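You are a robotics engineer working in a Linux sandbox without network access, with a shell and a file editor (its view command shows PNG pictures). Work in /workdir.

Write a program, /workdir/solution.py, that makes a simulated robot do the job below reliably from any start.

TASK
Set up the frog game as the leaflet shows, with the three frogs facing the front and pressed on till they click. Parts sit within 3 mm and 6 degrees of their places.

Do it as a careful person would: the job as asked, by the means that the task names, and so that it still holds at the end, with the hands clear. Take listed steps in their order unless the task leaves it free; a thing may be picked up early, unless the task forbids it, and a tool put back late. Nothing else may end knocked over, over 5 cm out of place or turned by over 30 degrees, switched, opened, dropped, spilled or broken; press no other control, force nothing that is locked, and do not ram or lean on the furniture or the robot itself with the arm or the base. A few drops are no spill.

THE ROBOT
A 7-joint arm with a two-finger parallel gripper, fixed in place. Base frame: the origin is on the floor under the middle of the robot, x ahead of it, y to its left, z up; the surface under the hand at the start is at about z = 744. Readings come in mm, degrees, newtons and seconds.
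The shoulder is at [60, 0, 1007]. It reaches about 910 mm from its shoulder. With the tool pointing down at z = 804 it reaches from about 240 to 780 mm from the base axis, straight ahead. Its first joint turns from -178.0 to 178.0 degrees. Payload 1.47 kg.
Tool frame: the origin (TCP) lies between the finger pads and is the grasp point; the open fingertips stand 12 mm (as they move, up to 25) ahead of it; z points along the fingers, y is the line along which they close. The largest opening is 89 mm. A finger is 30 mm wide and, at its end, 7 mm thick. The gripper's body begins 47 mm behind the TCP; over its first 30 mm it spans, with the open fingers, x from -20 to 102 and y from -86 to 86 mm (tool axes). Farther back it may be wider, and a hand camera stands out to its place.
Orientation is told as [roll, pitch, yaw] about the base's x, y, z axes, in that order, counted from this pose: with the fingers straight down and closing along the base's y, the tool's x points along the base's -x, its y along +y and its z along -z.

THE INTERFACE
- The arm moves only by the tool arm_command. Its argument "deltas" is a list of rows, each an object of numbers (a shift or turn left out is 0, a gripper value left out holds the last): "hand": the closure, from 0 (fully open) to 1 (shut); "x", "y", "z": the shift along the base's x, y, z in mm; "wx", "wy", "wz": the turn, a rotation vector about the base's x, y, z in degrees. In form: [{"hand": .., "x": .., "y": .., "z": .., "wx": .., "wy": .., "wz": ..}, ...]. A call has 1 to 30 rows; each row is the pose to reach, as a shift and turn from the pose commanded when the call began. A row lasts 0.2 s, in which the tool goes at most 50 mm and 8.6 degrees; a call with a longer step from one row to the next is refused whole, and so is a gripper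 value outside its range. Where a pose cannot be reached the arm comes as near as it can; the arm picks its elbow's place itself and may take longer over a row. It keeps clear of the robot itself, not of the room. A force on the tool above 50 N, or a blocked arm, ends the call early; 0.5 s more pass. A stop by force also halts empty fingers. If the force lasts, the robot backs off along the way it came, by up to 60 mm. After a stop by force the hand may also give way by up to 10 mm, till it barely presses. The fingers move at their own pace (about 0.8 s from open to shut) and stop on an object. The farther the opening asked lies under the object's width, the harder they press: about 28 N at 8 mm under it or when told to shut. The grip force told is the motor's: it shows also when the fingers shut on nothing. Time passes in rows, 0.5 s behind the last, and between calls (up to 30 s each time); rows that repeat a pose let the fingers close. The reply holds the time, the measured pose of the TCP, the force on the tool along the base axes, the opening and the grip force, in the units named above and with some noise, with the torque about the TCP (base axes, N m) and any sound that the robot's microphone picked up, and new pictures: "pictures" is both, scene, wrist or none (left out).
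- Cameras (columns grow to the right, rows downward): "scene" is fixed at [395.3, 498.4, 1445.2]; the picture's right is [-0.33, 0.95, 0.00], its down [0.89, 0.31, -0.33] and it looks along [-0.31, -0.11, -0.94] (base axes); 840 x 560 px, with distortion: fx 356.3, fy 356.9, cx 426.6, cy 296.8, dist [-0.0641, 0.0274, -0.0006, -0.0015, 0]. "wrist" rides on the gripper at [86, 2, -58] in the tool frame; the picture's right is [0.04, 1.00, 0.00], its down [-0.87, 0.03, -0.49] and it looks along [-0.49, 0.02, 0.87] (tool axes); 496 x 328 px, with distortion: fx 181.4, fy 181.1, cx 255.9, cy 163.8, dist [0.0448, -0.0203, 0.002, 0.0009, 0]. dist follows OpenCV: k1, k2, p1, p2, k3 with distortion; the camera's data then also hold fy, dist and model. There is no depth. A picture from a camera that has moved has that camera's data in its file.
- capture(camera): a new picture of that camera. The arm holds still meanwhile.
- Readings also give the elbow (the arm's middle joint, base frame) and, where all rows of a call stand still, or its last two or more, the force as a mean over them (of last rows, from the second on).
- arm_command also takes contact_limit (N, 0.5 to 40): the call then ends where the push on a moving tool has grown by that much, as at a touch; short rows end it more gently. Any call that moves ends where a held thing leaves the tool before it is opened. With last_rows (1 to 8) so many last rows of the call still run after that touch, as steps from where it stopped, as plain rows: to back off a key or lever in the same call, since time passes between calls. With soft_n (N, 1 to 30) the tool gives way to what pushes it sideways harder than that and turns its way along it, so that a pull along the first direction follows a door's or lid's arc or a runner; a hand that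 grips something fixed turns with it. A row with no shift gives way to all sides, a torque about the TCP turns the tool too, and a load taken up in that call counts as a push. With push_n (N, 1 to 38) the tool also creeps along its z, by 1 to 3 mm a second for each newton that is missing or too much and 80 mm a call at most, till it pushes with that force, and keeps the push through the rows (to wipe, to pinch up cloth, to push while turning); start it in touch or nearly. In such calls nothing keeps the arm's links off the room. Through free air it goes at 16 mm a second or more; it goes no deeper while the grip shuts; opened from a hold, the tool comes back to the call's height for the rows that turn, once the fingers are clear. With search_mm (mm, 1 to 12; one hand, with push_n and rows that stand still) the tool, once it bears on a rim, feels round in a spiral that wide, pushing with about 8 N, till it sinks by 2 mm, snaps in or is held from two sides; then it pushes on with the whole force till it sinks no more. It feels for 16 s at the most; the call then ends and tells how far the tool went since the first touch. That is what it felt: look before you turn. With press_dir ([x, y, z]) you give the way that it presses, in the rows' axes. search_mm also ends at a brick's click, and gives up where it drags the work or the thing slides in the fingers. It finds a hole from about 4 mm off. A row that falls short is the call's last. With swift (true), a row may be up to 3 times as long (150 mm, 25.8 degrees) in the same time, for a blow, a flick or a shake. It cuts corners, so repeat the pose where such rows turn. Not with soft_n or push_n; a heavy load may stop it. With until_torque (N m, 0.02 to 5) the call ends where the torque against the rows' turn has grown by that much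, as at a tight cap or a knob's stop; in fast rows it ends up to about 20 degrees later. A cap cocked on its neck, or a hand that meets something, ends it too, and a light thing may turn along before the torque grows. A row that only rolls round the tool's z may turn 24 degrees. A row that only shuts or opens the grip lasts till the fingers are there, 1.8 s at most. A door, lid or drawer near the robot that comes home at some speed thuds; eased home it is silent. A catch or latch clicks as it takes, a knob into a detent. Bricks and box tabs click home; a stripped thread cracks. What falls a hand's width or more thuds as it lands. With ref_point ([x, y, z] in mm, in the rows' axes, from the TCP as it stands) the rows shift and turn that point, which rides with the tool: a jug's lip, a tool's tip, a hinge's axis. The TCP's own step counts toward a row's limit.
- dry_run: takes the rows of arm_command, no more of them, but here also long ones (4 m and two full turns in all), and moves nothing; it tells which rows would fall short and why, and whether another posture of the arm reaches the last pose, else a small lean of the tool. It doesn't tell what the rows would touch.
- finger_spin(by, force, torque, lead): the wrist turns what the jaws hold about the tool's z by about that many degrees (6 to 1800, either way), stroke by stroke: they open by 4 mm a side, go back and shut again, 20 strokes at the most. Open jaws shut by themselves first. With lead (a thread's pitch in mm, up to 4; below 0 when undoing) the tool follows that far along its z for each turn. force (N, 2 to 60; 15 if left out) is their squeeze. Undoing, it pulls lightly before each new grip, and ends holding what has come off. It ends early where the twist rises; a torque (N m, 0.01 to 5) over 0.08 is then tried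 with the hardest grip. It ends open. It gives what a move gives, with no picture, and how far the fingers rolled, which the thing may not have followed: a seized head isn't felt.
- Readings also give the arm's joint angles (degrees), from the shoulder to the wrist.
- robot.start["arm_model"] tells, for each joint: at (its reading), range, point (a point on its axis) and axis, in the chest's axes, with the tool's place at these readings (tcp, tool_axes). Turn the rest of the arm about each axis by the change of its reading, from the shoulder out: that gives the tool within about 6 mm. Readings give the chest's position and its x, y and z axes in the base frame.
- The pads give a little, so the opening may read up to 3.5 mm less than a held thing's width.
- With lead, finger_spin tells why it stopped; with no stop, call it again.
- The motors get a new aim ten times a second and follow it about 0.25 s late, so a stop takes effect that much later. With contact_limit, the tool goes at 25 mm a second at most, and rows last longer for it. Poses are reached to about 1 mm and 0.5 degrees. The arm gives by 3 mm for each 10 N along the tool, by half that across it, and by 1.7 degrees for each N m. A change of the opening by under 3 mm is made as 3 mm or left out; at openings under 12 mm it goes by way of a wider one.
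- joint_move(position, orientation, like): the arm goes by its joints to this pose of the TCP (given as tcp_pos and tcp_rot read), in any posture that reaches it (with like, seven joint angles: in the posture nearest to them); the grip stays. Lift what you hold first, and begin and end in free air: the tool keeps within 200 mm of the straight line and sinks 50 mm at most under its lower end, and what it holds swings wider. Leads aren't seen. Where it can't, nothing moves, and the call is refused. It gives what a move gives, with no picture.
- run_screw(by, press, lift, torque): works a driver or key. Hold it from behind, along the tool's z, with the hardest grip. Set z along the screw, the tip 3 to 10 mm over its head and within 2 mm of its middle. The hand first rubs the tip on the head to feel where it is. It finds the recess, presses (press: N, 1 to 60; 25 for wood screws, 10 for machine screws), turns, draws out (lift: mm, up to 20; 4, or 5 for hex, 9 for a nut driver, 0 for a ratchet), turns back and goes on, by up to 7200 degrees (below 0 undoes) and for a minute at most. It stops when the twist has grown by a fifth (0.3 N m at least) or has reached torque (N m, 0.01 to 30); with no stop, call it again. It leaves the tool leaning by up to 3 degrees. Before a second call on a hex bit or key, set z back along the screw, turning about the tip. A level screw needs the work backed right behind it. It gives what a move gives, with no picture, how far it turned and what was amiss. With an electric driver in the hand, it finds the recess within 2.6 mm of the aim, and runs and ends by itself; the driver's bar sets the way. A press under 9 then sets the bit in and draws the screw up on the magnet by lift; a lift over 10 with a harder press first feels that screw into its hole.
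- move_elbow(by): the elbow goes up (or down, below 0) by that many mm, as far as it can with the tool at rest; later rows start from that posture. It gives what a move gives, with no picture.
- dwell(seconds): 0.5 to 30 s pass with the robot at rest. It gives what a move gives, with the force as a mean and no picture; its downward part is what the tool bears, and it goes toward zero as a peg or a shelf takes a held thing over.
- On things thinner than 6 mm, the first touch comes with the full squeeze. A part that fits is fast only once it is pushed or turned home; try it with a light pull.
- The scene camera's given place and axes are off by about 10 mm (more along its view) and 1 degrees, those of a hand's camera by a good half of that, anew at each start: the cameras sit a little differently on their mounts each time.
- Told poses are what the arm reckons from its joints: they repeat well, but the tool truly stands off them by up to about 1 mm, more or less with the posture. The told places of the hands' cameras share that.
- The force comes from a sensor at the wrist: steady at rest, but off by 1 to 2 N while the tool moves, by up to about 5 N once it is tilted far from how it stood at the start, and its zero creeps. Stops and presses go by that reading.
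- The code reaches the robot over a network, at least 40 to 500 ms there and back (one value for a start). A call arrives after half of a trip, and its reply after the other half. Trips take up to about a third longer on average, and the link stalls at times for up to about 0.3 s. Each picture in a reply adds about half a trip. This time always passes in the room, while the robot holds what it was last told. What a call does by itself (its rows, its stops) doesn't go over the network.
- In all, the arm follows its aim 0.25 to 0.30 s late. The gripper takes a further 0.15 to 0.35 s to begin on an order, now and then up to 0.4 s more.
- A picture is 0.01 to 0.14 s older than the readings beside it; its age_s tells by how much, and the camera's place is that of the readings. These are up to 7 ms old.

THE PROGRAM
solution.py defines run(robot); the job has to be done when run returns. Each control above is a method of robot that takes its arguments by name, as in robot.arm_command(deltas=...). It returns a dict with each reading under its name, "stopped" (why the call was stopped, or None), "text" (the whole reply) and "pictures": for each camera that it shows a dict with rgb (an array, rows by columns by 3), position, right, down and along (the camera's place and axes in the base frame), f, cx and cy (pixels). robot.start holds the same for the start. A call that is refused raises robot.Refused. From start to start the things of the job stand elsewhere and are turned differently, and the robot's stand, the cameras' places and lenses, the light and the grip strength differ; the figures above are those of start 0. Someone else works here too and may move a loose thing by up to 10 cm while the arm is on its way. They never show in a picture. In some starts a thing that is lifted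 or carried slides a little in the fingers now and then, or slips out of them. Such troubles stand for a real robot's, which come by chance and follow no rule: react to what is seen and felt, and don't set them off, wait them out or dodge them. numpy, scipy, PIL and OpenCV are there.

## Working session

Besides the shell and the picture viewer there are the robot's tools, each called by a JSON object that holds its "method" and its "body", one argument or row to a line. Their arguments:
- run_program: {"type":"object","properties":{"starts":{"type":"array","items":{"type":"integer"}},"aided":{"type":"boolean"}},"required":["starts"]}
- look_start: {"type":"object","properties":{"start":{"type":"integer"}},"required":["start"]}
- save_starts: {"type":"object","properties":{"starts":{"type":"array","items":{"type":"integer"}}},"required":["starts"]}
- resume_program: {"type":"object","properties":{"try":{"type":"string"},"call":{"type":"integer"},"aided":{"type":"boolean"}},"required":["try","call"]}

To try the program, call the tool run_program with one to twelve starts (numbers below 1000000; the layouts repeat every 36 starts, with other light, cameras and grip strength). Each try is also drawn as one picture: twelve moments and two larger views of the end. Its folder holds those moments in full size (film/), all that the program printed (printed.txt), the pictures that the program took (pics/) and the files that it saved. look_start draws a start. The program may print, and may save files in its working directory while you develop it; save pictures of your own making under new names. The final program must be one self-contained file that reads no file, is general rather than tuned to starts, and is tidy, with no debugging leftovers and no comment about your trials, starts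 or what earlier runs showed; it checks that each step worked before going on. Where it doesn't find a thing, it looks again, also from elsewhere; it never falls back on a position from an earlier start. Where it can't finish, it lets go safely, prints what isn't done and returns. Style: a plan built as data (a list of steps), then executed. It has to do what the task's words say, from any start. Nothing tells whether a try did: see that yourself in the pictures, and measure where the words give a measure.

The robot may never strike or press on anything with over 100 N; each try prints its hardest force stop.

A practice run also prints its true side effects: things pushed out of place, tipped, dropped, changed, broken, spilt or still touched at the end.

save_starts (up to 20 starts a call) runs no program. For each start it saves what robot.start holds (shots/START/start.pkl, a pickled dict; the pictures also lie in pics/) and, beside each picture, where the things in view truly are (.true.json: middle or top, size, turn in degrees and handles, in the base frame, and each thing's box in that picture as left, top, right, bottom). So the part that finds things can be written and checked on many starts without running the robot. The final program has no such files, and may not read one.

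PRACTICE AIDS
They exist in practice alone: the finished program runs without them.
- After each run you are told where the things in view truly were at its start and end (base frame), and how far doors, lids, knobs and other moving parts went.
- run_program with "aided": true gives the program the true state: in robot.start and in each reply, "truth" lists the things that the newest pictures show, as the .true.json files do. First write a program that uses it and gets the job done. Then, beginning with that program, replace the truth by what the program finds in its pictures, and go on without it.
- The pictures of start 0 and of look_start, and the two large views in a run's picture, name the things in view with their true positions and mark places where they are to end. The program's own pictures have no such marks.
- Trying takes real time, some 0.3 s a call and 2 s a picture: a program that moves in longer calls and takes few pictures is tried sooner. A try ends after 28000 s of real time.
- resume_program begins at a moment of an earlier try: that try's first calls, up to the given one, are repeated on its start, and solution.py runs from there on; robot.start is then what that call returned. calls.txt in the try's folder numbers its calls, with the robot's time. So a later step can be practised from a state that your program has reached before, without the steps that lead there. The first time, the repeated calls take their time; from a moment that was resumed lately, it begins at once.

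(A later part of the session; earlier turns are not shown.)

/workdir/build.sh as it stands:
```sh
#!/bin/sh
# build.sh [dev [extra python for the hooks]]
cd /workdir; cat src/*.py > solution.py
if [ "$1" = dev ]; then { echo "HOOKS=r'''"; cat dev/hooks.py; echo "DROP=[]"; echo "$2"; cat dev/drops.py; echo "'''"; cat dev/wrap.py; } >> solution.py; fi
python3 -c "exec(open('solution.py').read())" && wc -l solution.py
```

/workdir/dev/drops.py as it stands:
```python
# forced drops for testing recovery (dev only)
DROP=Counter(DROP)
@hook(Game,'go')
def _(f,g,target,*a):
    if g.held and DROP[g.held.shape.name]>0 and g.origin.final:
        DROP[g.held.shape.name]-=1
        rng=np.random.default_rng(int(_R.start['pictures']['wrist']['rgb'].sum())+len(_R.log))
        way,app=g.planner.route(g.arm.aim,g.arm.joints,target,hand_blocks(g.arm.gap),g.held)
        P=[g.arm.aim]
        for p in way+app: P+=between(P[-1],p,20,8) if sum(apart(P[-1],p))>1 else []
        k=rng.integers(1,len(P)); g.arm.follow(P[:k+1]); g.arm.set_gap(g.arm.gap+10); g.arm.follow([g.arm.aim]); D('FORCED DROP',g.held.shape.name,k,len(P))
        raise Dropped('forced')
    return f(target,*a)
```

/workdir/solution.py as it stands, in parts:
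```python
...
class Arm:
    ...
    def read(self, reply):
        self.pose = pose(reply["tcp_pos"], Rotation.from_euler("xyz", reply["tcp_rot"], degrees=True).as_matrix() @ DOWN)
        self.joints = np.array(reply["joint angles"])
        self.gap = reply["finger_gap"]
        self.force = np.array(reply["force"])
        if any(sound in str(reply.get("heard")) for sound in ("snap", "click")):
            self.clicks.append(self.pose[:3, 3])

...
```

{"method": "run_program", "body": {
  "starts": [2039,2040,2041,2042,2043,2044,2045,2046,2047,2048,2050,2051],
  "aided": true
}}

```text
start 2039: the program ran to its end; ended at 1258 s after 478 calls; force stops 0; side effects: none; picture: runs/039_start2039/film.png
truly, at the start (base frame, mm): yellow back board middle [107.0, 700.0, 815.0], turned -137.0 degrees; blue side board middle [70.0, 742.0, 796.0], turned 43.0 degrees; blue side board middle [31.0, 783.0, 796.0], turned 43.0 degrees; red paddle wheel middle [536.0, 180.0, 760.0], turned 107.0 degrees; white arch middle [381.0, 252.0, 783.0], turned 122.0 degrees; white arch middle [420.0, 277.0, 783.0], turned 122.0 degrees; gold throwing ring middle [605.0, 360.0, 752.0], turned 56.0 degrees; gold throwing ring middle [233.0, 360.0, 752.0], turned -30.0 degrees; silver throwing ring middle [353.0, 182.0, 752.0], turned -108.0 degrees; silver throwing ring middle [380.0, 144.0, 752.0], turned -27.0 degrees; large gold frog middle [465.0, 347.0, 777.0], turned -48.0 degrees; small green frog middle [503.0, 296.0, 763.0], turned 128.0 degrees; small green frog middle [649.0, 296.0, 763.0], turned 159.0 degrees; arch holder middle [401.0, 264.0, 756.0], turned -58.0 degrees
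truly, at the end (base frame, mm): yellow back board middle [325.0, 627.0, 863.0], turned -35.0 degrees; blue side board middle [159.0, 636.0, 844.0], turned 55.0 degrees; blue side board middle [391.0, 474.0, 844.0], turned 55.0 degrees; red paddle wheel middle [246.0, 514.0, 840.0], turned 145.0 degrees; white arch middle [195.0, 568.0, 831.0], turned 144.0 degrees; white arch middle [314.0, 484.0, 831.0], turned 145.0 degrees; gold throwing ring middle [127.0, 534.0, 819.0], turned 113.0 degrees; gold throwing ring middle [127.0, 534.0, 829.0], turned -139.0 degrees; silver throwing ring middle [306.0, 410.0, 829.0], turned -97.0 degrees; silver throwing ring middle [306.0, 409.0, 819.0], turned 92.0 degrees; large gold frog middle [294.0, 582.0, 845.0], turned -35.0 degrees; small green frog middle [232.0, 631.0, 838.0], turned -35.0 degrees; small green frog middle [362.0, 540.0, 838.0], turned -35.0 degrees; frog game base middle [269.0, 546.0, 798.0], turned -35.0 degrees; arch holder middle [400.0, 264.0, 756.0], turned -58.0 degrees
The game is set up.

start 2040: the program ran to its end; ended at 1220 s after 504 calls; force stops 0; side effects: none; picture: runs/039_start2040/film.png
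truly, at the start (base frame, mm): yellow back board middle [572.0, 436.0, 820.0], turned 169.0 degrees; blue side board middle [585.0, 492.0, 800.0], turned -11.0 degrees; blue side board middle [596.0, 549.0, 800.0], turned -11.0 degrees; red paddle wheel middle [391.0, 179.0, 764.0], turned -56.0 degrees; white arch middle [506.0, -214.0, 787.0], turned 131.0 degrees; white arch middle [542.0, -183.0, 787.0], turned 131.0 degrees; gold throwing ring middle [389.0, 309.0, 755.0], turned 50.0 degrees; gold throwing ring middle [687.0, -251.0, 755.0], turned 73.0 degrees; silver throwing ring middle [502.0, -58.0, 755.0], turned -164.0 degrees; silver throwing ring middle [444.0, -71.0, 755.0], turned -3.0 degrees; large gold frog middle [647.0, -29.0, 781.0], turned -92.0 degrees; small green frog middle [578.0, -78.0, 767.0], turned 63.0 degrees; small green frog middle [715.0, -182.0, 767.0], turned 151.0 degrees; frog game base middle [559.0, 211.0, 803.0], turned -96.0 degrees; slotted board holder middle [583.0, 493.0, 760.0], turned -101.0 degrees
truly, at the end (base frame, mm): yellow back board middle [660.0, 201.0, 870.0], turned -96.0 degrees; blue side board middle [586.0, 355.0, 850.0], turned -6.0 degrees; blue side board middle [555.0, 65.0, 850.0], turned -6.0 degrees; red paddle wheel middle [519.0, 215.0, 845.0], turned -96.0 degrees; white arch middle [542.0, 289.0, 836.0], turned -96.0 degrees; white arch middle [526.0, 140.0, 836.0], turned -96.0 degrees; gold throwing ring middle [477.0, 332.0, 835.0], turned -59.0 degrees; gold throwing ring middle [478.0, 333.0, 825.0], turned 139.0 degrees; silver throwing ring middle [453.0, 110.0, 825.0], turned -170.0 degrees; silver throwing ring middle [453.0, 111.0, 835.0], turned 10.0 degrees; large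 gold frog middle [605.0, 206.0, 851.0], turned -96.0 degrees; small green frog middle [618.0, 287.0, 844.0], turned -96.0 degrees; small green frog middle [600.0, 125.0, 844.0], turned -96.0 degrees; frog game base middle [559.0, 211.0, 803.0], turned -96.0 degrees; slotted board holder middle [558.0, 471.0, 760.0], turned -95.0 degrees
The game is set up.

start 2041: the program ran to its end; ended at 1407 s after 542 calls; force stops 0; side effects: none; picture: runs/039_start2041/film.png
truly, at the start (base frame, mm): yellow back board middle [114.0, 540.0, 807.0], turned -130.0 degrees; blue side board middle [74.0, 576.0, 788.0], turned 50.0 degrees; blue side board middle [32.0, 611.0, 788.0], turned 50.0 degrees; red paddle wheel middle [491.0, 467.0, 754.0], turned -180.0 degrees; white arch middle [498.0, 141.0, 775.0], turned 169.0 degrees; white arch middle [506.0, 185.0, 775.0], turned 169.0 degrees; gold throwing ring middle [581.0, 235.0, 745.0], turned -135.0 degrees; gold throwing ring middle [368.0, 73.0, 745.0], turned 139.0 degrees; silver throwing ring middle [400.0, 114.0, 745.0], turned -149.0 degrees; silver throwing ring middle [483.0, -38.0, 745.0], turned 175.0 degrees; large gold frog middle [498.0, 297.0, 770.0], turned -35.0 degrees; small green frog middle [616.0, 308.0, 757.0], turned -159.0 degrees; small green frog middle [666.0, 69.0, 757.0], turned -107.0 degrees; frog game base middle [298.0, 381.0, 790.0], turned -80.0 degrees; arch holder middle [502.0, 163.0, 750.0], turned -11.0 degrees
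truly, at the end (base frame, mm): yellow back board middle [393.0, 395.0, 854.0], turned -80.0 degrees; blue side board middle [286.0, 516.0, 835.0], turned 9.0 degrees; blue side board middle [332.0, 245.0, 835.0], turned 10.0 degrees; red paddle wheel middle [260.0, 373.0, 831.0], turned -80.0 degrees; white arch middle [286.0, 305.0, 822.0], turned -80.0 degrees; white arch middle [263.0, 445.0, 822.0], turned -80.0 degrees; gold throwing ring middle [193.0, 468.0, 811.0], turned -97.0 degrees; gold throwing ring middle [193.0, 467.0, 821.0], turned 161.0 degrees; silver throwing ring middle [229.0, 261.0, 821.0], turned -121.0 degrees; silver throwing ring middle [228.0, 260.0, 811.0], turned -128.0 degrees; large gold frog middle [341.0, 386.0, 836.0], turned -80.0 degrees; small green frog middle [358.0, 311.0, 829.0], turned -81.0 degrees; small green frog middle [332.0, 463.0, 829.0], turned -81.0 degrees; frog game base middle [298.0, 379.0, 790.0], turned -80.0 degrees; slotted board holder middle [72.0, 575.0, 750.0], turned -40.0 degrees
green frog on the left: it slipped out of the fingers
upper silver ring on the right post: it slipped out of the fingers
The game is set up.

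start 2042: the program ran to its end; ended at 1082 s after 453 calls; force stops 0; side effects: none; picture: runs/039_start2042/film.png
truly, at the start (base frame, mm): yellow back board middle [167.0, 570.0, 801.0], turned -146.0 degrees; blue side board middle [138.0, 617.0, 782.0], turned 34.0 degrees; blue side board middle [107.0, 664.0, 782.0], turned 34.0 degrees; red paddle wheel middle [625.0, 362.0, 747.0], turned 99.0 degrees; white arch middle [520.0, 187.0, 769.0], turned 113.0 degrees; white arch middle [563.0, 205.0, 769.0], turned 113.0 degrees; gold throwing ring middle [437.0, 258.0, 738.0], turned -47.0 degrees; gold throwing ring middle [426.0, 134.0, 738.0], turned 56.0 degrees; silver throwing ring middle [473.0, 62.0, 738.0], turned -113.0 degrees; silver throwing ring middle [277.0, 234.0, 738.0], turned 174.0 degrees; large gold frog middle [557.0, 418.0, 763.0], turned -22.0 degrees; small green frog middle [508.0, 308.0, 756.0], turned -97.0 degrees; small green frog middle [649.0, 22.0, 750.0], turned -2.0 degrees; frog game base middle [329.0, 429.0, 784.0], turned -50.0 degrees; slotted board holder middle [136.0, 616.0, 743.0], turned -56.0 degrees
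truly, at the end (base frame, mm): yellow back board middle [404.0, 492.0, 849.0], turned -50.0 degrees; blue side board middle [428.0, 329.0, 829.0], turned 40.0 degrees; blue side board middle [248.0, 543.0, 829.0], turned 40.0 degrees; red paddle wheel middle [300.0, 403.0, 825.0], turned 130.0 degrees; white arch middle [265.0, 469.0, 816.0], turned -50.0 degrees; white arch middle [357.0, 359.0, 816.0], turned -50.0 degrees; gold throwing ring middle [191.0, 454.0, 805.0], turned 71.0 degrees; gold throwing ring middle [191.0, 454.0, 815.0], turned 111.0 degrees; silver throwing ring middle [329.0, 290.0, 805.0], turned -88.0 degrees; silver throwing ring middle [328.0, 289.0, 815.0], turned 21.0 degrees; large gold frog middle [363.0, 457.0, 830.0], turned -50.0 degrees; small green frog middle [316.0, 520.0, 823.0], turned -51.0 degrees; small green frog middle [417.0, 400.0, 823.0], turned -50.0 degrees; frog game base middle [329.0, 429.0, 784.0], turned -50.0 degrees; slotted board holder middle [136.0, 616.0, 743.0], turned -56.0 degrees
The game is set up.

start 2043: the program ran to its end; ended at 1126 s after 450 calls; force stops 0; side effects: none; picture: runs/039_start2043/film.png
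truly, at the start (base frame, mm): yellow back board middle [165.0, 596.0, 809.0], turned -134.0 degrees; blue side board middle [125.0, 638.0, 789.0], turned 46.0 degrees; blue side board middle [84.0, 678.0, 789.0], turned 46.0 degrees; red paddle wheel middle [682.0, 315.0, 752.0], turned 96.0 degrees; white arch middle [516.0, 117.0, 775.0], turned 136.0 degrees; white arch middle [549.0, 151.0, 775.0], turned 136.0 degrees; gold throwing ring middle [178.0, 421.0, 743.0], turned -111.0 degrees; gold throwing ring middle [474.0, 201.0, 743.0], turned 91.0 degrees; silver throwing ring middle [487.0, 587.0, 743.0], turned 10.0 degrees; silver throwing ring middle [623.0, 36.0, 743.0], turned 71.0 degrees; large gold frog middle [612.0, 384.0, 769.0], turned -23.0 degrees; small green frog middle [537.0, 276.0, 762.0], turned -76.0 degrees; small green frog middle [618.0, 245.0, 755.0], turned 91.0 degrees; arch holder middle [532.0, 134.0, 748.0], turned -44.0 degrees
truly, at the end (base frame, mm): yellow back board middle [464.0, 516.0, 858.0], turned -60.0 degrees; blue side board middle [460.0, 345.0, 838.0], turned 30.0 degrees; blue side board middle [314.0, 597.0, 838.0], turned 30.0 degrees; red paddle wheel middle [341.0, 445.0, 834.0], turned 120.0 degrees; white arch middle [317.0, 517.0, 825.0], turned -60.0 degrees; white arch middle [392.0, 388.0, 825.0], turned -60.0 degrees; gold throwing ring middle [240.0, 514.0, 823.0], turned 141.0 degrees; gold throwing ring middle [240.0, 514.0, 813.0], turned -150.0 degrees; silver throwing ring middle [352.0, 322.0, 823.0], turned -17.0 degrees; silver throwing ring middle [352.0, 322.0, 813.0], turned 110.0 degrees; large gold frog middle [416.0, 488.0, 839.0], turned -60.0 degrees; small green frog middle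 [379.0, 561.0, 832.0], turned -60.0 degrees; small green frog middle [461.0, 420.0, 832.0], turned -60.0 degrees; frog game base middle [376.0, 465.0, 791.0], turned -60.0 degrees
gold frog in the middle: the gold frog has moved
The game is set up.

start 2044: the program ran to its end; ended at 1150 s after 469 calls; force stops 0; side effects: none; picture: runs/039_start2044/film.png
truly, at the start (base frame, mm): yellow back board middle [442.0, 552.0, 800.0], turned 157.0 degrees; blue side board middle [488.0, 656.0, 781.0], turned -23.0 degrees; red paddle wheel middle [511.0, 75.0, 745.0], turned 99.0 degrees; white arch middle [439.0, -80.0, 767.0], turned 109.0 degrees; white arch middle [484.0, -64.0, 767.0], turned 109.0 degrees; gold throwing ring middle [721.0, -66.0, 736.0], turned 88.0 degrees; gold throwing ring middle [373.0, 67.0, 736.0], turned 179.0 degrees; silver throwing ring middle [308.0, 292.0, 736.0], turned 58.0 degrees; silver throwing ring middle [584.0, -182.0, 736.0], turned 72.0 degrees; large gold frog middle [576.0, 94.0, 754.0], turned 76.0 degrees; small green frog middle [661.0, -6.0, 755.0], turned -127.0 degrees; small green frog middle [585.0, -32.0, 755.0], turned -36.0 degrees; arch holder middle [461.0, -72.0, 741.0], turned -71.0 degrees
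truly, at the end (base frame, mm): yellow back board middle [563.0, 305.0, 850.0], turned -85.0 degrees; blue side board middle [462.0, 441.0, 830.0], turned 5.0 degrees; blue side board middle [488.0, 154.0, 830.0], turned 5.0 degrees; red paddle wheel middle [423.0, 292.0, 825.0], turned -85.0 degrees; white arch middle [432.0, 367.0, 817.0], turned -85.0 degrees; white arch middle [445.0, 221.0, 817.0], turned -85.0 degrees; gold throwing ring middle [362.0, 399.0, 805.0], turned 140.0 degrees; gold throwing ring middle [362.0, 398.0, 815.0], turned -58.0 degrees; silver throwing ring middle [380.0, 178.0, 815.0], turned -81.0 degrees; silver throwing ring middle [381.0, 178.0, 805.0], turned 128.0 degrees; large gold frog middle [509.0, 300.0, 831.0], turned -85.0 degrees; small green frog middle [520.0, 220.0, 824.0], turned -85.0 degrees; small green frog middle [506.0, 381.0, 824.0], turned -86.0 degrees; frog game base middle [463.0, 296.0, 783.0], turned -85.0 degrees
The game is set up.

start 2045: the program ran to its end; ended at 1097 s after 439 calls; force stops 0; side effects: none; picture: runs/039_start2045/film.png
truly, at the start (base frame, mm): yellow back board middle [214.0, 542.0, 811.0], turned -147.0 degrees; blue side board middle [185.0, 589.0, 793.0], turned 33.0 degrees; blue side board middle [155.0, 635.0, 793.0], turned 33.0 degrees; red paddle wheel middle [641.0, -37.0, 758.0], turned 38.0 degrees; white arch middle [576.0, 72.0, 780.0], turned 121.0 degrees; white arch middle [615.0, 95.0, 780.0], turned 121.0 degrees; gold throwing ring middle [543.0, 210.0, 750.0], turned 59.0 degrees; gold throwing ring middle [472.0, 172.0, 750.0], turned 151.0 degrees; silver throwing ring middle [508.0, 70.0, 750.0], turned 78.0 degrees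; silver throwing ring middle [404.0, 71.0, 750.0], turned -38.0 degrees; large gold frog middle [634.0, 264.0, 774.0], turned -68.0 degrees; small green frog middle [633.0, 171.0, 761.0], turned 33.0 degrees; small green frog middle [683.0, 119.0, 768.0], turned -19.0 degrees; arch holder middle [595.0, 83.0, 754.0], turned -59.0 degrees
truly, at the end (base frame, mm): yellow back board middle [431.0, 405.0, 859.0], turned -58.0 degrees; blue side board middle [432.0, 244.0, 840.0], turned 32.0 degrees; blue side board middle [285.0, 477.0, 840.0], turned 32.0 degrees; red paddle wheel middle [317.0, 334.0, 836.0], turned 122.0 degrees; white arch middle [292.0, 402.0, 827.0], turned -58.0 degrees; white arch middle [367.0, 281.0, 827.0], turned -58.0 degrees; gold throwing ring middle [218.0, 397.0, 825.0], turned 152.0 degrees; gold throwing ring middle [218.0, 397.0, 816.0], turned -102.0 degrees; silver throwing ring middle [330.0, 218.0, 816.0], turned 81.0 degrees; silver throwing ring middle [331.0, 218.0, 825.0], turned -22.0 degrees; large gold frog middle [386.0, 377.0, 841.0], turned -58.0 degrees; small green frog middle [431.0, 314.0, 834.0], turned -58.0 degrees; small green frog middle [349.0, 445.0, 834.0], turned -58.0 degrees; frog game base middle [349.0, 354.0, 795.0], turned -58.0 degrees; slotted board holder middle [183.0, 588.0, 754.0], turned -57.0 degrees
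The game is set up.

start 2046: the program ran to its end; ended at 1588 s after 630 calls; force stops 0; side effects: none; picture: runs/039_start2046/film.png
truly, at the start (base frame, mm): yellow back board middle [115.0, 687.0, 808.0], turned -145.0 degrees; blue side board middle [85.0, 733.0, 789.0], turned 35.0 degrees; blue side board middle [54.0, 778.0, 789.0], turned 35.0 degrees; red paddle wheel middle [288.0, 336.0, 754.0], turned -178.0 degrees; white arch middle [586.0, 177.0, 776.0], turned 132.0 degrees; white arch middle [620.0, 208.0, 776.0], turned 132.0 degrees; gold throwing ring middle [470.0, 347.0, 746.0], turned -118.0 degrees; gold throwing ring middle [621.0, 537.0, 746.0], turned 164.0 degrees; silver throwing ring middle [532.0, 164.0, 746.0], turned -105.0 degrees; silver throwing ring middle [585.0, 324.0, 746.0], turned 167.0 degrees; large gold frog middle [658.0, 382.0, 770.0], turned -59.0 degrees; small green frog middle [585.0, 415.0, 764.0], turned -19.0 degrees; small green frog middle [696.0, 321.0, 764.0], turned 44.0 degrees; frog game base middle [346.0, 513.0, 791.0], turned -4.0 degrees
truly, at the end (base frame, mm): yellow back board middle [352.0, 609.0, 855.0], turned 176.0 degrees; blue side board middle [209.0, 533.0, 836.0], turned 86.0 degrees; blue side board middle [485.0, 515.0, 836.0], turned 86.0 degrees; red paddle wheel middle [345.0, 475.0, 832.0], turned 176.0 degrees; white arch middle [415.0, 485.0, 823.0], turned 176.0 degrees; white arch middle [274.0, 494.0, 823.0], turned 176.0 degrees; gold throwing ring middle [235.0, 431.0, 812.0], turned 0.0 degrees; gold throwing ring middle [235.0, 431.0, 821.0], turned 148.0 degrees; silver throwing ring middle [447.0, 418.0, 821.0], turned -104.0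 degrees; silver throwing ring middle [446.0, 417.0, 812.0], turned 174.0 degrees; large gold frog middle [349.0, 556.0, 837.0], turned -3.0 degrees; small green frog middle [271.0, 565.0, 830.0], turned -3.0 degrees; small green frog middle [427.0, 555.0, 830.0], turned -4.0 degrees; frog game base middle [346.0, 512.0, 791.0], turned -4.0 degrees
green frog on the left: it slipped out of the fingers
green frog on the right: it slipped out of the fingers
arch on the left: it slipped out of the fingers
side board on the right: it slipped out of the fingers
The game is set up.

start 2047: the program ran to its end; ended at 1105 s after 487 calls; force stops 0; side effects: none; picture: runs/039_start2047/film.png
truly, at the start (base frame, mm): yellow back board middle [2.0, 683.0, 804.0], turned -132.0 degrees; blue side board middle [-40.0, 723.0, 785.0], turned 48.0 degrees; blue side board middle [-83.0, 761.0, 785.0], turned 48.0 degrees; red paddle wheel middle [132.0, 380.0, 749.0], turned 66.0 degrees; white arch middle [441.0, 230.0, 771.0], turned 106.0 degrees; white arch middle [487.0, 243.0, 771.0], turned 106.0 degrees; gold throwing ring middle [526.0, 145.0, 739.0], turned 119.0 degrees; gold throwing ring middle [626.0, 237.0, 739.0], turned -132.0 degrees; silver throwing ring middle [215.0, 312.0, 739.0], turned 132.0 degrees; silver throwing ring middle [409.0, 451.0, 739.0], turned -46.0 degrees; large gold frog middle [525.0, 493.0, 756.0], turned 113.0 degrees; small green frog middle [369.0, 374.0, 759.0], turned -25.0 degrees; small green frog middle [598.0, 366.0, 759.0], turned 1.0 degrees; arch holder middle [464.0, 236.0, 744.0], turned -74.0 degrees
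truly, at the end (base frame, mm): yellow back board middle [256.0, 614.0, 854.0], turned -31.0 degrees; blue side board middle [86.0, 612.0, 834.0], turned 59.0 degrees; blue side board middle [334.0, 463.0, 834.0], turned 59.0 degrees; red paddle wheel middle [184.0, 492.0, 830.0], turned -31.0 degrees; white arch middle [127.0, 544.0, 821.0], turned 149.0 degrees; white arch middle [254.0, 468.0, 821.0], turned 149.0 degrees; gold throwing ring middle [60.0, 505.0, 819.0], turned -116.0 degrees; gold throwing ring middle [61.0, 505.0, 809.0], turned -58.0 degrees; silver throwing ring middle [251.0, 390.0, 819.0], turned -6.0 degrees; silver throwing ring middle [251.0, 390.0, 809.0], turned 41.0 degrees; large gold frog middle [227.0, 566.0, 835.0], turned -32.0 degrees; small green frog middle [299.0, 528.0, 828.0], turned -31.0 degrees; small green frog middle [160.0, 612.0, 828.0], turned -31.0 degrees; frog game base middle [204.0, 527.0, 787.0], turned -31.0 degrees
The game is set up.

start 2048: the program ran to its end; ended at 1159 s after 506 calls; force stops 0; side effects: none; picture: runs/039_start2048/film.png
truly, at the start (base frame, mm): yellow back board middle [199.0, 533.0, 816.0], turned -164.0 degrees; blue side board middle [185.0, 587.0, 796.0], turned 16.0 degrees; blue side board middle [170.0, 641.0, 796.0], turned 16.0 degrees; red paddle wheel middle [532.0, 206.0, 761.0], turned -131.0 degrees; white arch middle [528.0, 43.0, 783.0], turned 108.0 degrees; white arch middle [572.0, 57.0, 783.0], turned 108.0 degrees; gold throwing ring middle [716.0, 220.0, 753.0], turned 177.0 degrees; gold throwing ring middle [259.0, 219.0, 753.0], turned 127.0 degrees; silver throwing ring middle [478.0, 105.0, 753.0], turned -163.0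 degrees; silver throwing ring middle [448.0, 4.0, 753.0], turned -121.0 degrees; large gold frog middle [600.0, 191.0, 768.0], turned -168.0 degrees; small green frog middle [645.0, 70.0, 764.0], turned -123.0 degrees; small green frog middle [747.0, 72.0, 764.0], turned 142.0 degrees; frog game base middle [390.0, 337.0, 799.0], turned -43.0 degrees; slotted board holder middle [184.0, 586.0, 757.0], turned -74.0 degrees
truly, at the end (base frame, mm): yellow back board middle [457.0, 409.0, 864.0], turned 137.0 degrees; blue side board middle [501.0, 250.0, 844.0], turned 47.0 degrees; blue side board middle [294.0, 441.0, 844.0], turned 47.0 degrees; red paddle wheel middle [363.0, 308.0, 840.0], turned -43.0 degrees; white arch middle [321.0, 369.0, 831.0], turned -43.0 degrees; white arch middle [426.0, 270.0, 831.0], turned 137.0 degrees; gold throwing ring middle [250.0, 344.0, 820.0], turned -137.0 degrees; gold throwing ring middle [250.0, 345.0, 829.0], turned 9.0 degrees; silver throwing ring middle [407.0, 197.0, 829.0], turned -68.0 degrees; silver throwing ring middle [407.0, 197.0, 820.0], turned -91.0 degrees; large gold frog middle [420.0, 370.0, 845.0], turned -43.0 degrees; small green frog middle [481.0, 319.0, 838.0], turned -43.0 degrees; small green frog middle [365.0, 426.0, 838.0], turned -44.0 degrees; frog game base middle [390.0, 337.0, 799.0], turned -43.0 degrees; leaflet middle [637.0, 482.0, 878.0], turned -39.0 degrees; arch holder middle [550.0, 50.0, 757.0], turned -71.0 degrees
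The game is set up.

start 2050: the program ran to its end; ended at 1168 s after 495 calls; force stops 0; side effects: none; picture: runs/039_start2050/film.png
truly, at the start (base frame, mm): yellow back board middle [177.0, 587.0, 813.0], turned -152.0 degrees; blue side board middle [152.0, 639.0, 793.0], turned 28.0 degrees; blue side board middle [125.0, 690.0, 793.0], turned 28.0 degrees; red paddle wheel middle [654.0, 316.0, 757.0], turned 27.0 degrees; white arch middle [493.0, 117.0, 779.0], turned 153.0 degrees; white arch middle [515.0, 159.0, 779.0], turned 153.0 degrees; gold throwing ring middle [491.0, -14.0, 747.0], turned 6.0 degrees; gold throwing ring middle [303.0, 168.0, 747.0], turned -106.0 degrees; silver throwing ring middle [398.0, 104.0, 747.0], turned 133.0 degrees; silver throwing ring middle [215.0, 251.0, 747.0], turned 89.0 degrees; large gold frog middle [555.0, 273.0, 766.0], turned -42.0 degrees; small green frog middle [620.0, 183.0, 760.0], turned -133.0 degrees; small green frog middle [711.0, 211.0, 760.0], turned 87.0 degrees; arch holder middle [504.0, 138.0, 752.0], turned -27.0 degrees; frog game base middle [329.0, 383.0, 795.0], turned -33.0 degrees
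truly, at the end (base frame, mm): yellow back board middle [385.0, 468.0, 863.0], turned 147.0 degrees; blue side board middle [458.0, 313.0, 843.0], turned 57.0 degrees; blue side board middle [213.0, 472.0, 843.0], turned 57.0 degrees; red paddle wheel middle [307.0, 349.0, 838.0], turned -33.0 degrees; white arch middle [378.0, 321.0, 829.0], turned 147.0 degrees; white arch middle [253.0, 402.0, 829.0], turned -33.0 degrees; gold throwing ring middle [185.0, 365.0, 817.0], turned 81.0 degrees; gold throwing ring middle [185.0, 366.0, 827.0], turned -2.0 degrees; silver throwing ring middle [373.0, 243.0, 817.0], turned 158.0 degrees; silver throwing ring middle [372.0, 243.0, 827.0], turned -75.0 degrees; large gold frog middle [354.0, 421.0, 844.0], turned -33.0 degrees; small green frog middle [425.0, 381.0, 837.0], turned -33.0 degrees; small green frog middle [288.0, 470.0, 837.0], turned -33.0 degrees; frog game base middle [329.0, 383.0, 795.0], turned -33.0 degrees; arch holder middle [504.0, 138.0, 752.0], turned -28.0 degrees
The game is set up.

start 2051: the program ran to its end; ended at 1155 s after 484 calls; force stops 0; side effects: none; picture: runs/039_start2051/film.png
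truly, at the start (base frame, mm): yellow back board middle [163.0, 629.0, 806.0], turned -143.0 degrees; blue side board middle [130.0, 676.0, 786.0], turned 37.0 degrees; blue side board middle [96.0, 722.0, 786.0], turned 37.0 degrees; red paddle wheel middle [719.0, 114.0, 751.0], turned 152.0 degrees; white arch middle [488.0, 84.0, 773.0], turned -30.0 degrees; white arch middle [512.0, 124.0, 773.0], turned 149.0 degrees; gold throwing ring middle [348.0, 170.0, 742.0], turned -143.0 degrees; gold throwing ring middle [582.0, 74.0, 742.0], turned 98.0 degrees; silver throwing ring middle [439.0, 208.0, 742.0], turned 82.0 degrees; silver throwing ring middle [747.0, 164.0, 742.0], turned -141.0 degrees; large gold frog middle [498.0, 294.0, 758.0], turned -38.0 degrees; small green frog middle [588.0, 195.0, 761.0], turned -75.0 degrees; small green frog middle [678.0, 281.0, 761.0], turned 8.0 degrees; frog game base middle [304.0, 398.0, 789.0], turned -45.0 degrees; leaflet middle [483.0, 564.0, 860.0], turned -41.0 degrees
truly, at the end (base frame, mm): yellow back board middle [375.0, 469.0, 855.0], turned -45.0 degrees; blue side board middle [211.0, 507.0, 835.0], turned 45.0 degrees; blue side board middle [413.0, 305.0, 835.0], turned 45.0 degrees; red paddle wheel middle [276.0, 370.0, 831.0], turned -45.0 degrees; white arch middle [235.0, 433.0, 822.0], turned 135.0 degrees; white arch middle [339.0, 329.0, 822.0], turned -45.0 degrees; gold throwing ring middle [162.0, 411.0, 820.0], turned 1.0 degrees; gold throwing ring middle [162.0, 411.0, 810.0], turned -150.0 degrees; silver throwing ring middle [317.0, 255.0, 820.0], turned 158.0 degrees; silver throwing ring middle [316.0, 254.0, 810.0], turned -102.0 degrees; large gold frog middle [336.0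, 430.0, 836.0], turned -45.0 degrees; small green frog middle [282.0, 490.0, 829.0], turned -45.0 degrees; small green frog middle [396.0, 376.0, 829.0], turned -45.0 degrees; frog game base middle [304.0, 398.0, 789.0], turned -45.0 degrees; leaflet middle [483.0, 564.0, 860.0], turned -41.0 degrees
paddle wheel in its cradle: the paddle wheel has moved
lower silver ring on the right post: it slipped out of the fingers
The game is set up.
```

```bash
cd /workdir && ./build.sh && wc -l solution.py && python3 -c "import ast;ast.parse(open('solution.py').read())" && grep -n -i -E "open\(|pickle|truth|imwrite|savez|debug|trial|start [0-9]" solution.py | head -20; diff solution.py solution_037.py; cat chk.py; cat ends/037 | head -3
```

```text
1798 solution.py
1798 solution.py
208c208
<                   (0.98, -0.08, 0.16), (-0.98, -0.08, 0.16)), saddle=12 + 21 * k, soft=len(eyes))
---
>                   (0.98, -0.08, 0.18), (-0.98, -0.08, 0.18)), saddle=12 + 21 * k, soft=len(eyes))
1494,1495c1494,1495
<         fits = [sighting.fit(part, False, stiffness, 2)]
<         if fits[0][1] < 0.5:
---
>         seen, agreement = sighting.fit(part, False, stiffness, 2)
>         if agreement < 0.5:
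1498,1505c1498,1501
<             fits += [sighting.fit(Thing(shape, where), False, stiffness, 6) for where in poses]
< 
<         def merit(fit):
<             distance, angle = apart(fit[0].pose, part.pose)
<             return fit[1] + sighting.support(fit[0])[1] / 2 - distance / 150 - angle / 70 + 0.15 * (fit is fits[0])
< 
<         seen, agreement = max(fits, key=merit)
<         if agreement > 0.4 and (np.linalg.norm(seen.centre - part.centre) > 2 or apart(seen.pose, part.pose)[1] > 1 + 50 / shape.radius):
---
>             fits = [sighting.fit(Thing(shape, where), False, stiffness, 6) for where in poses]
>             seen, agreement = max((fit for fit in fits if fit[1] > agreement + 0.17), default=(seen, agreement),
>                                   key=lambda fit: fit[1] - sum(apart(fit[0].pose, part.pose)) / 150)
>         if agreement > 0.5 and (np.linalg.norm(seen.centre - part.centre) > 2 or apart(seen.pose, part.pose)[1] > 1 + 50 / shape.radius):
"""python3 chk.py ends/FILE : lines 'start: x y z yaw ...' in the order back, side, side, wheel, arch, arch, 4 rings, gold frog, 2 green, base"""
import sys,numpy as np
from scipy.optimize import least_squares
N=['back','side','side','wheel','arch','arch','gr','gr','sr','sr','gold','green','green','base']
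for line in open(sys.argv[1]):
    n,v=line.split(':'); v=np.array(v.replace(',',' ').split(),float).reshape(14,4); b=v[-1]
    def local(p):
        a=np.radians(p[2]); return (v[:,:2]-p[:2])@np.array([[np.cos(a),-np.sin(a)],[np.sin(a),np.cos(a)]])
    L=local(b[[0,1,3]]); sg=np.sign(L[:,0])
    G=np.array([(0,102),(146*sg[1],10),(146*sg[2],10),(0,-40),(75*sg[4],-25),(75*sg[5],-25),(-112,-94),(-112,-94),(112,-94),(112,-94),(0,45.8),(82*sg[11],50.5),(82*sg[12],50.5),(0,0)])
    w=np.array([1,1,1,.3,1,1,0,0,0,0,1,1,1,2.])[:,None]
    p=least_squares(lambda p:((local(p)-G*p[3])*w).ravel(),np.r_[b[[0,1,3]],.96]).x; s=p[3]
    e=np.linalg.norm(local(p)-G*s,axis=1)
    up=lambda i,j:10*(v[i,2]>v[j,2])+5
    H=np.array([50.5,30.5,30.5,26.2,17.2,17.2,up(6,7),up(7,6),up(8,9),up(9,8),31.5,24.4,24.4,-17])
    dz=v[:,2]-H*s; dz-=np.median(dz)
    want=np.array([0,90,90,0,0,0,0,0,0,0,0,0,0,0]); per=np.array([180,360,360,180,180,180,1e-6,1e-6,1e-6,1e-6,360,360,360,360])
    dy=np.abs((v[:,3]-p[2]-want+per/2)%per-per/2); d=np.hypot(e,dz)
    print(n,'s%.3f worst %.1f mm (%s) z %.1f yaw %.1f'%(s,d.max(),N[d.argmax()],np.abs(dz).max(),dy.max()),'frog z',dz[10:13].round(1),'OK' if d.max()<3 and dy.max()<6 and sg[1]!=sg[2] and sg[4]!=sg[5] and sg[11]!=sg[12] else 'BAD')
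2016: 301 572 862 -47,140 616 842 43,335 407 842 43,201 476 838 133,161 541 829 -47,261 433 829 -47,87 522 827 0,87 521 817 0,238 361 817 0,237 361 827 0,262 535 843 -47,210 597 836 -47,320 479 836 -47,229 504 796 -47
2017: 372 505 861 -38,428 356 842 52,214 522 842 52,291 401 838 -38,245 455 830 -38,354 369 830 142,179 426 828 0,179 426 819 0,343 298 828 0,343 298 819 0,340 464 843 -38,283 514 837 -37,403 421 837 -39,314 430 798 -38
2018: 348 482 846 -50,370 324 827 39,198 533 827 39,246 397 823 -51,213 460 815 -51,302 353 815 -50,142 446 813 0,142 446 803 0,275 286 813 0,275 286 803 0,308 449 828 -51,263 510 821 -51,360 392 821 -51,275 421 783 -51
```

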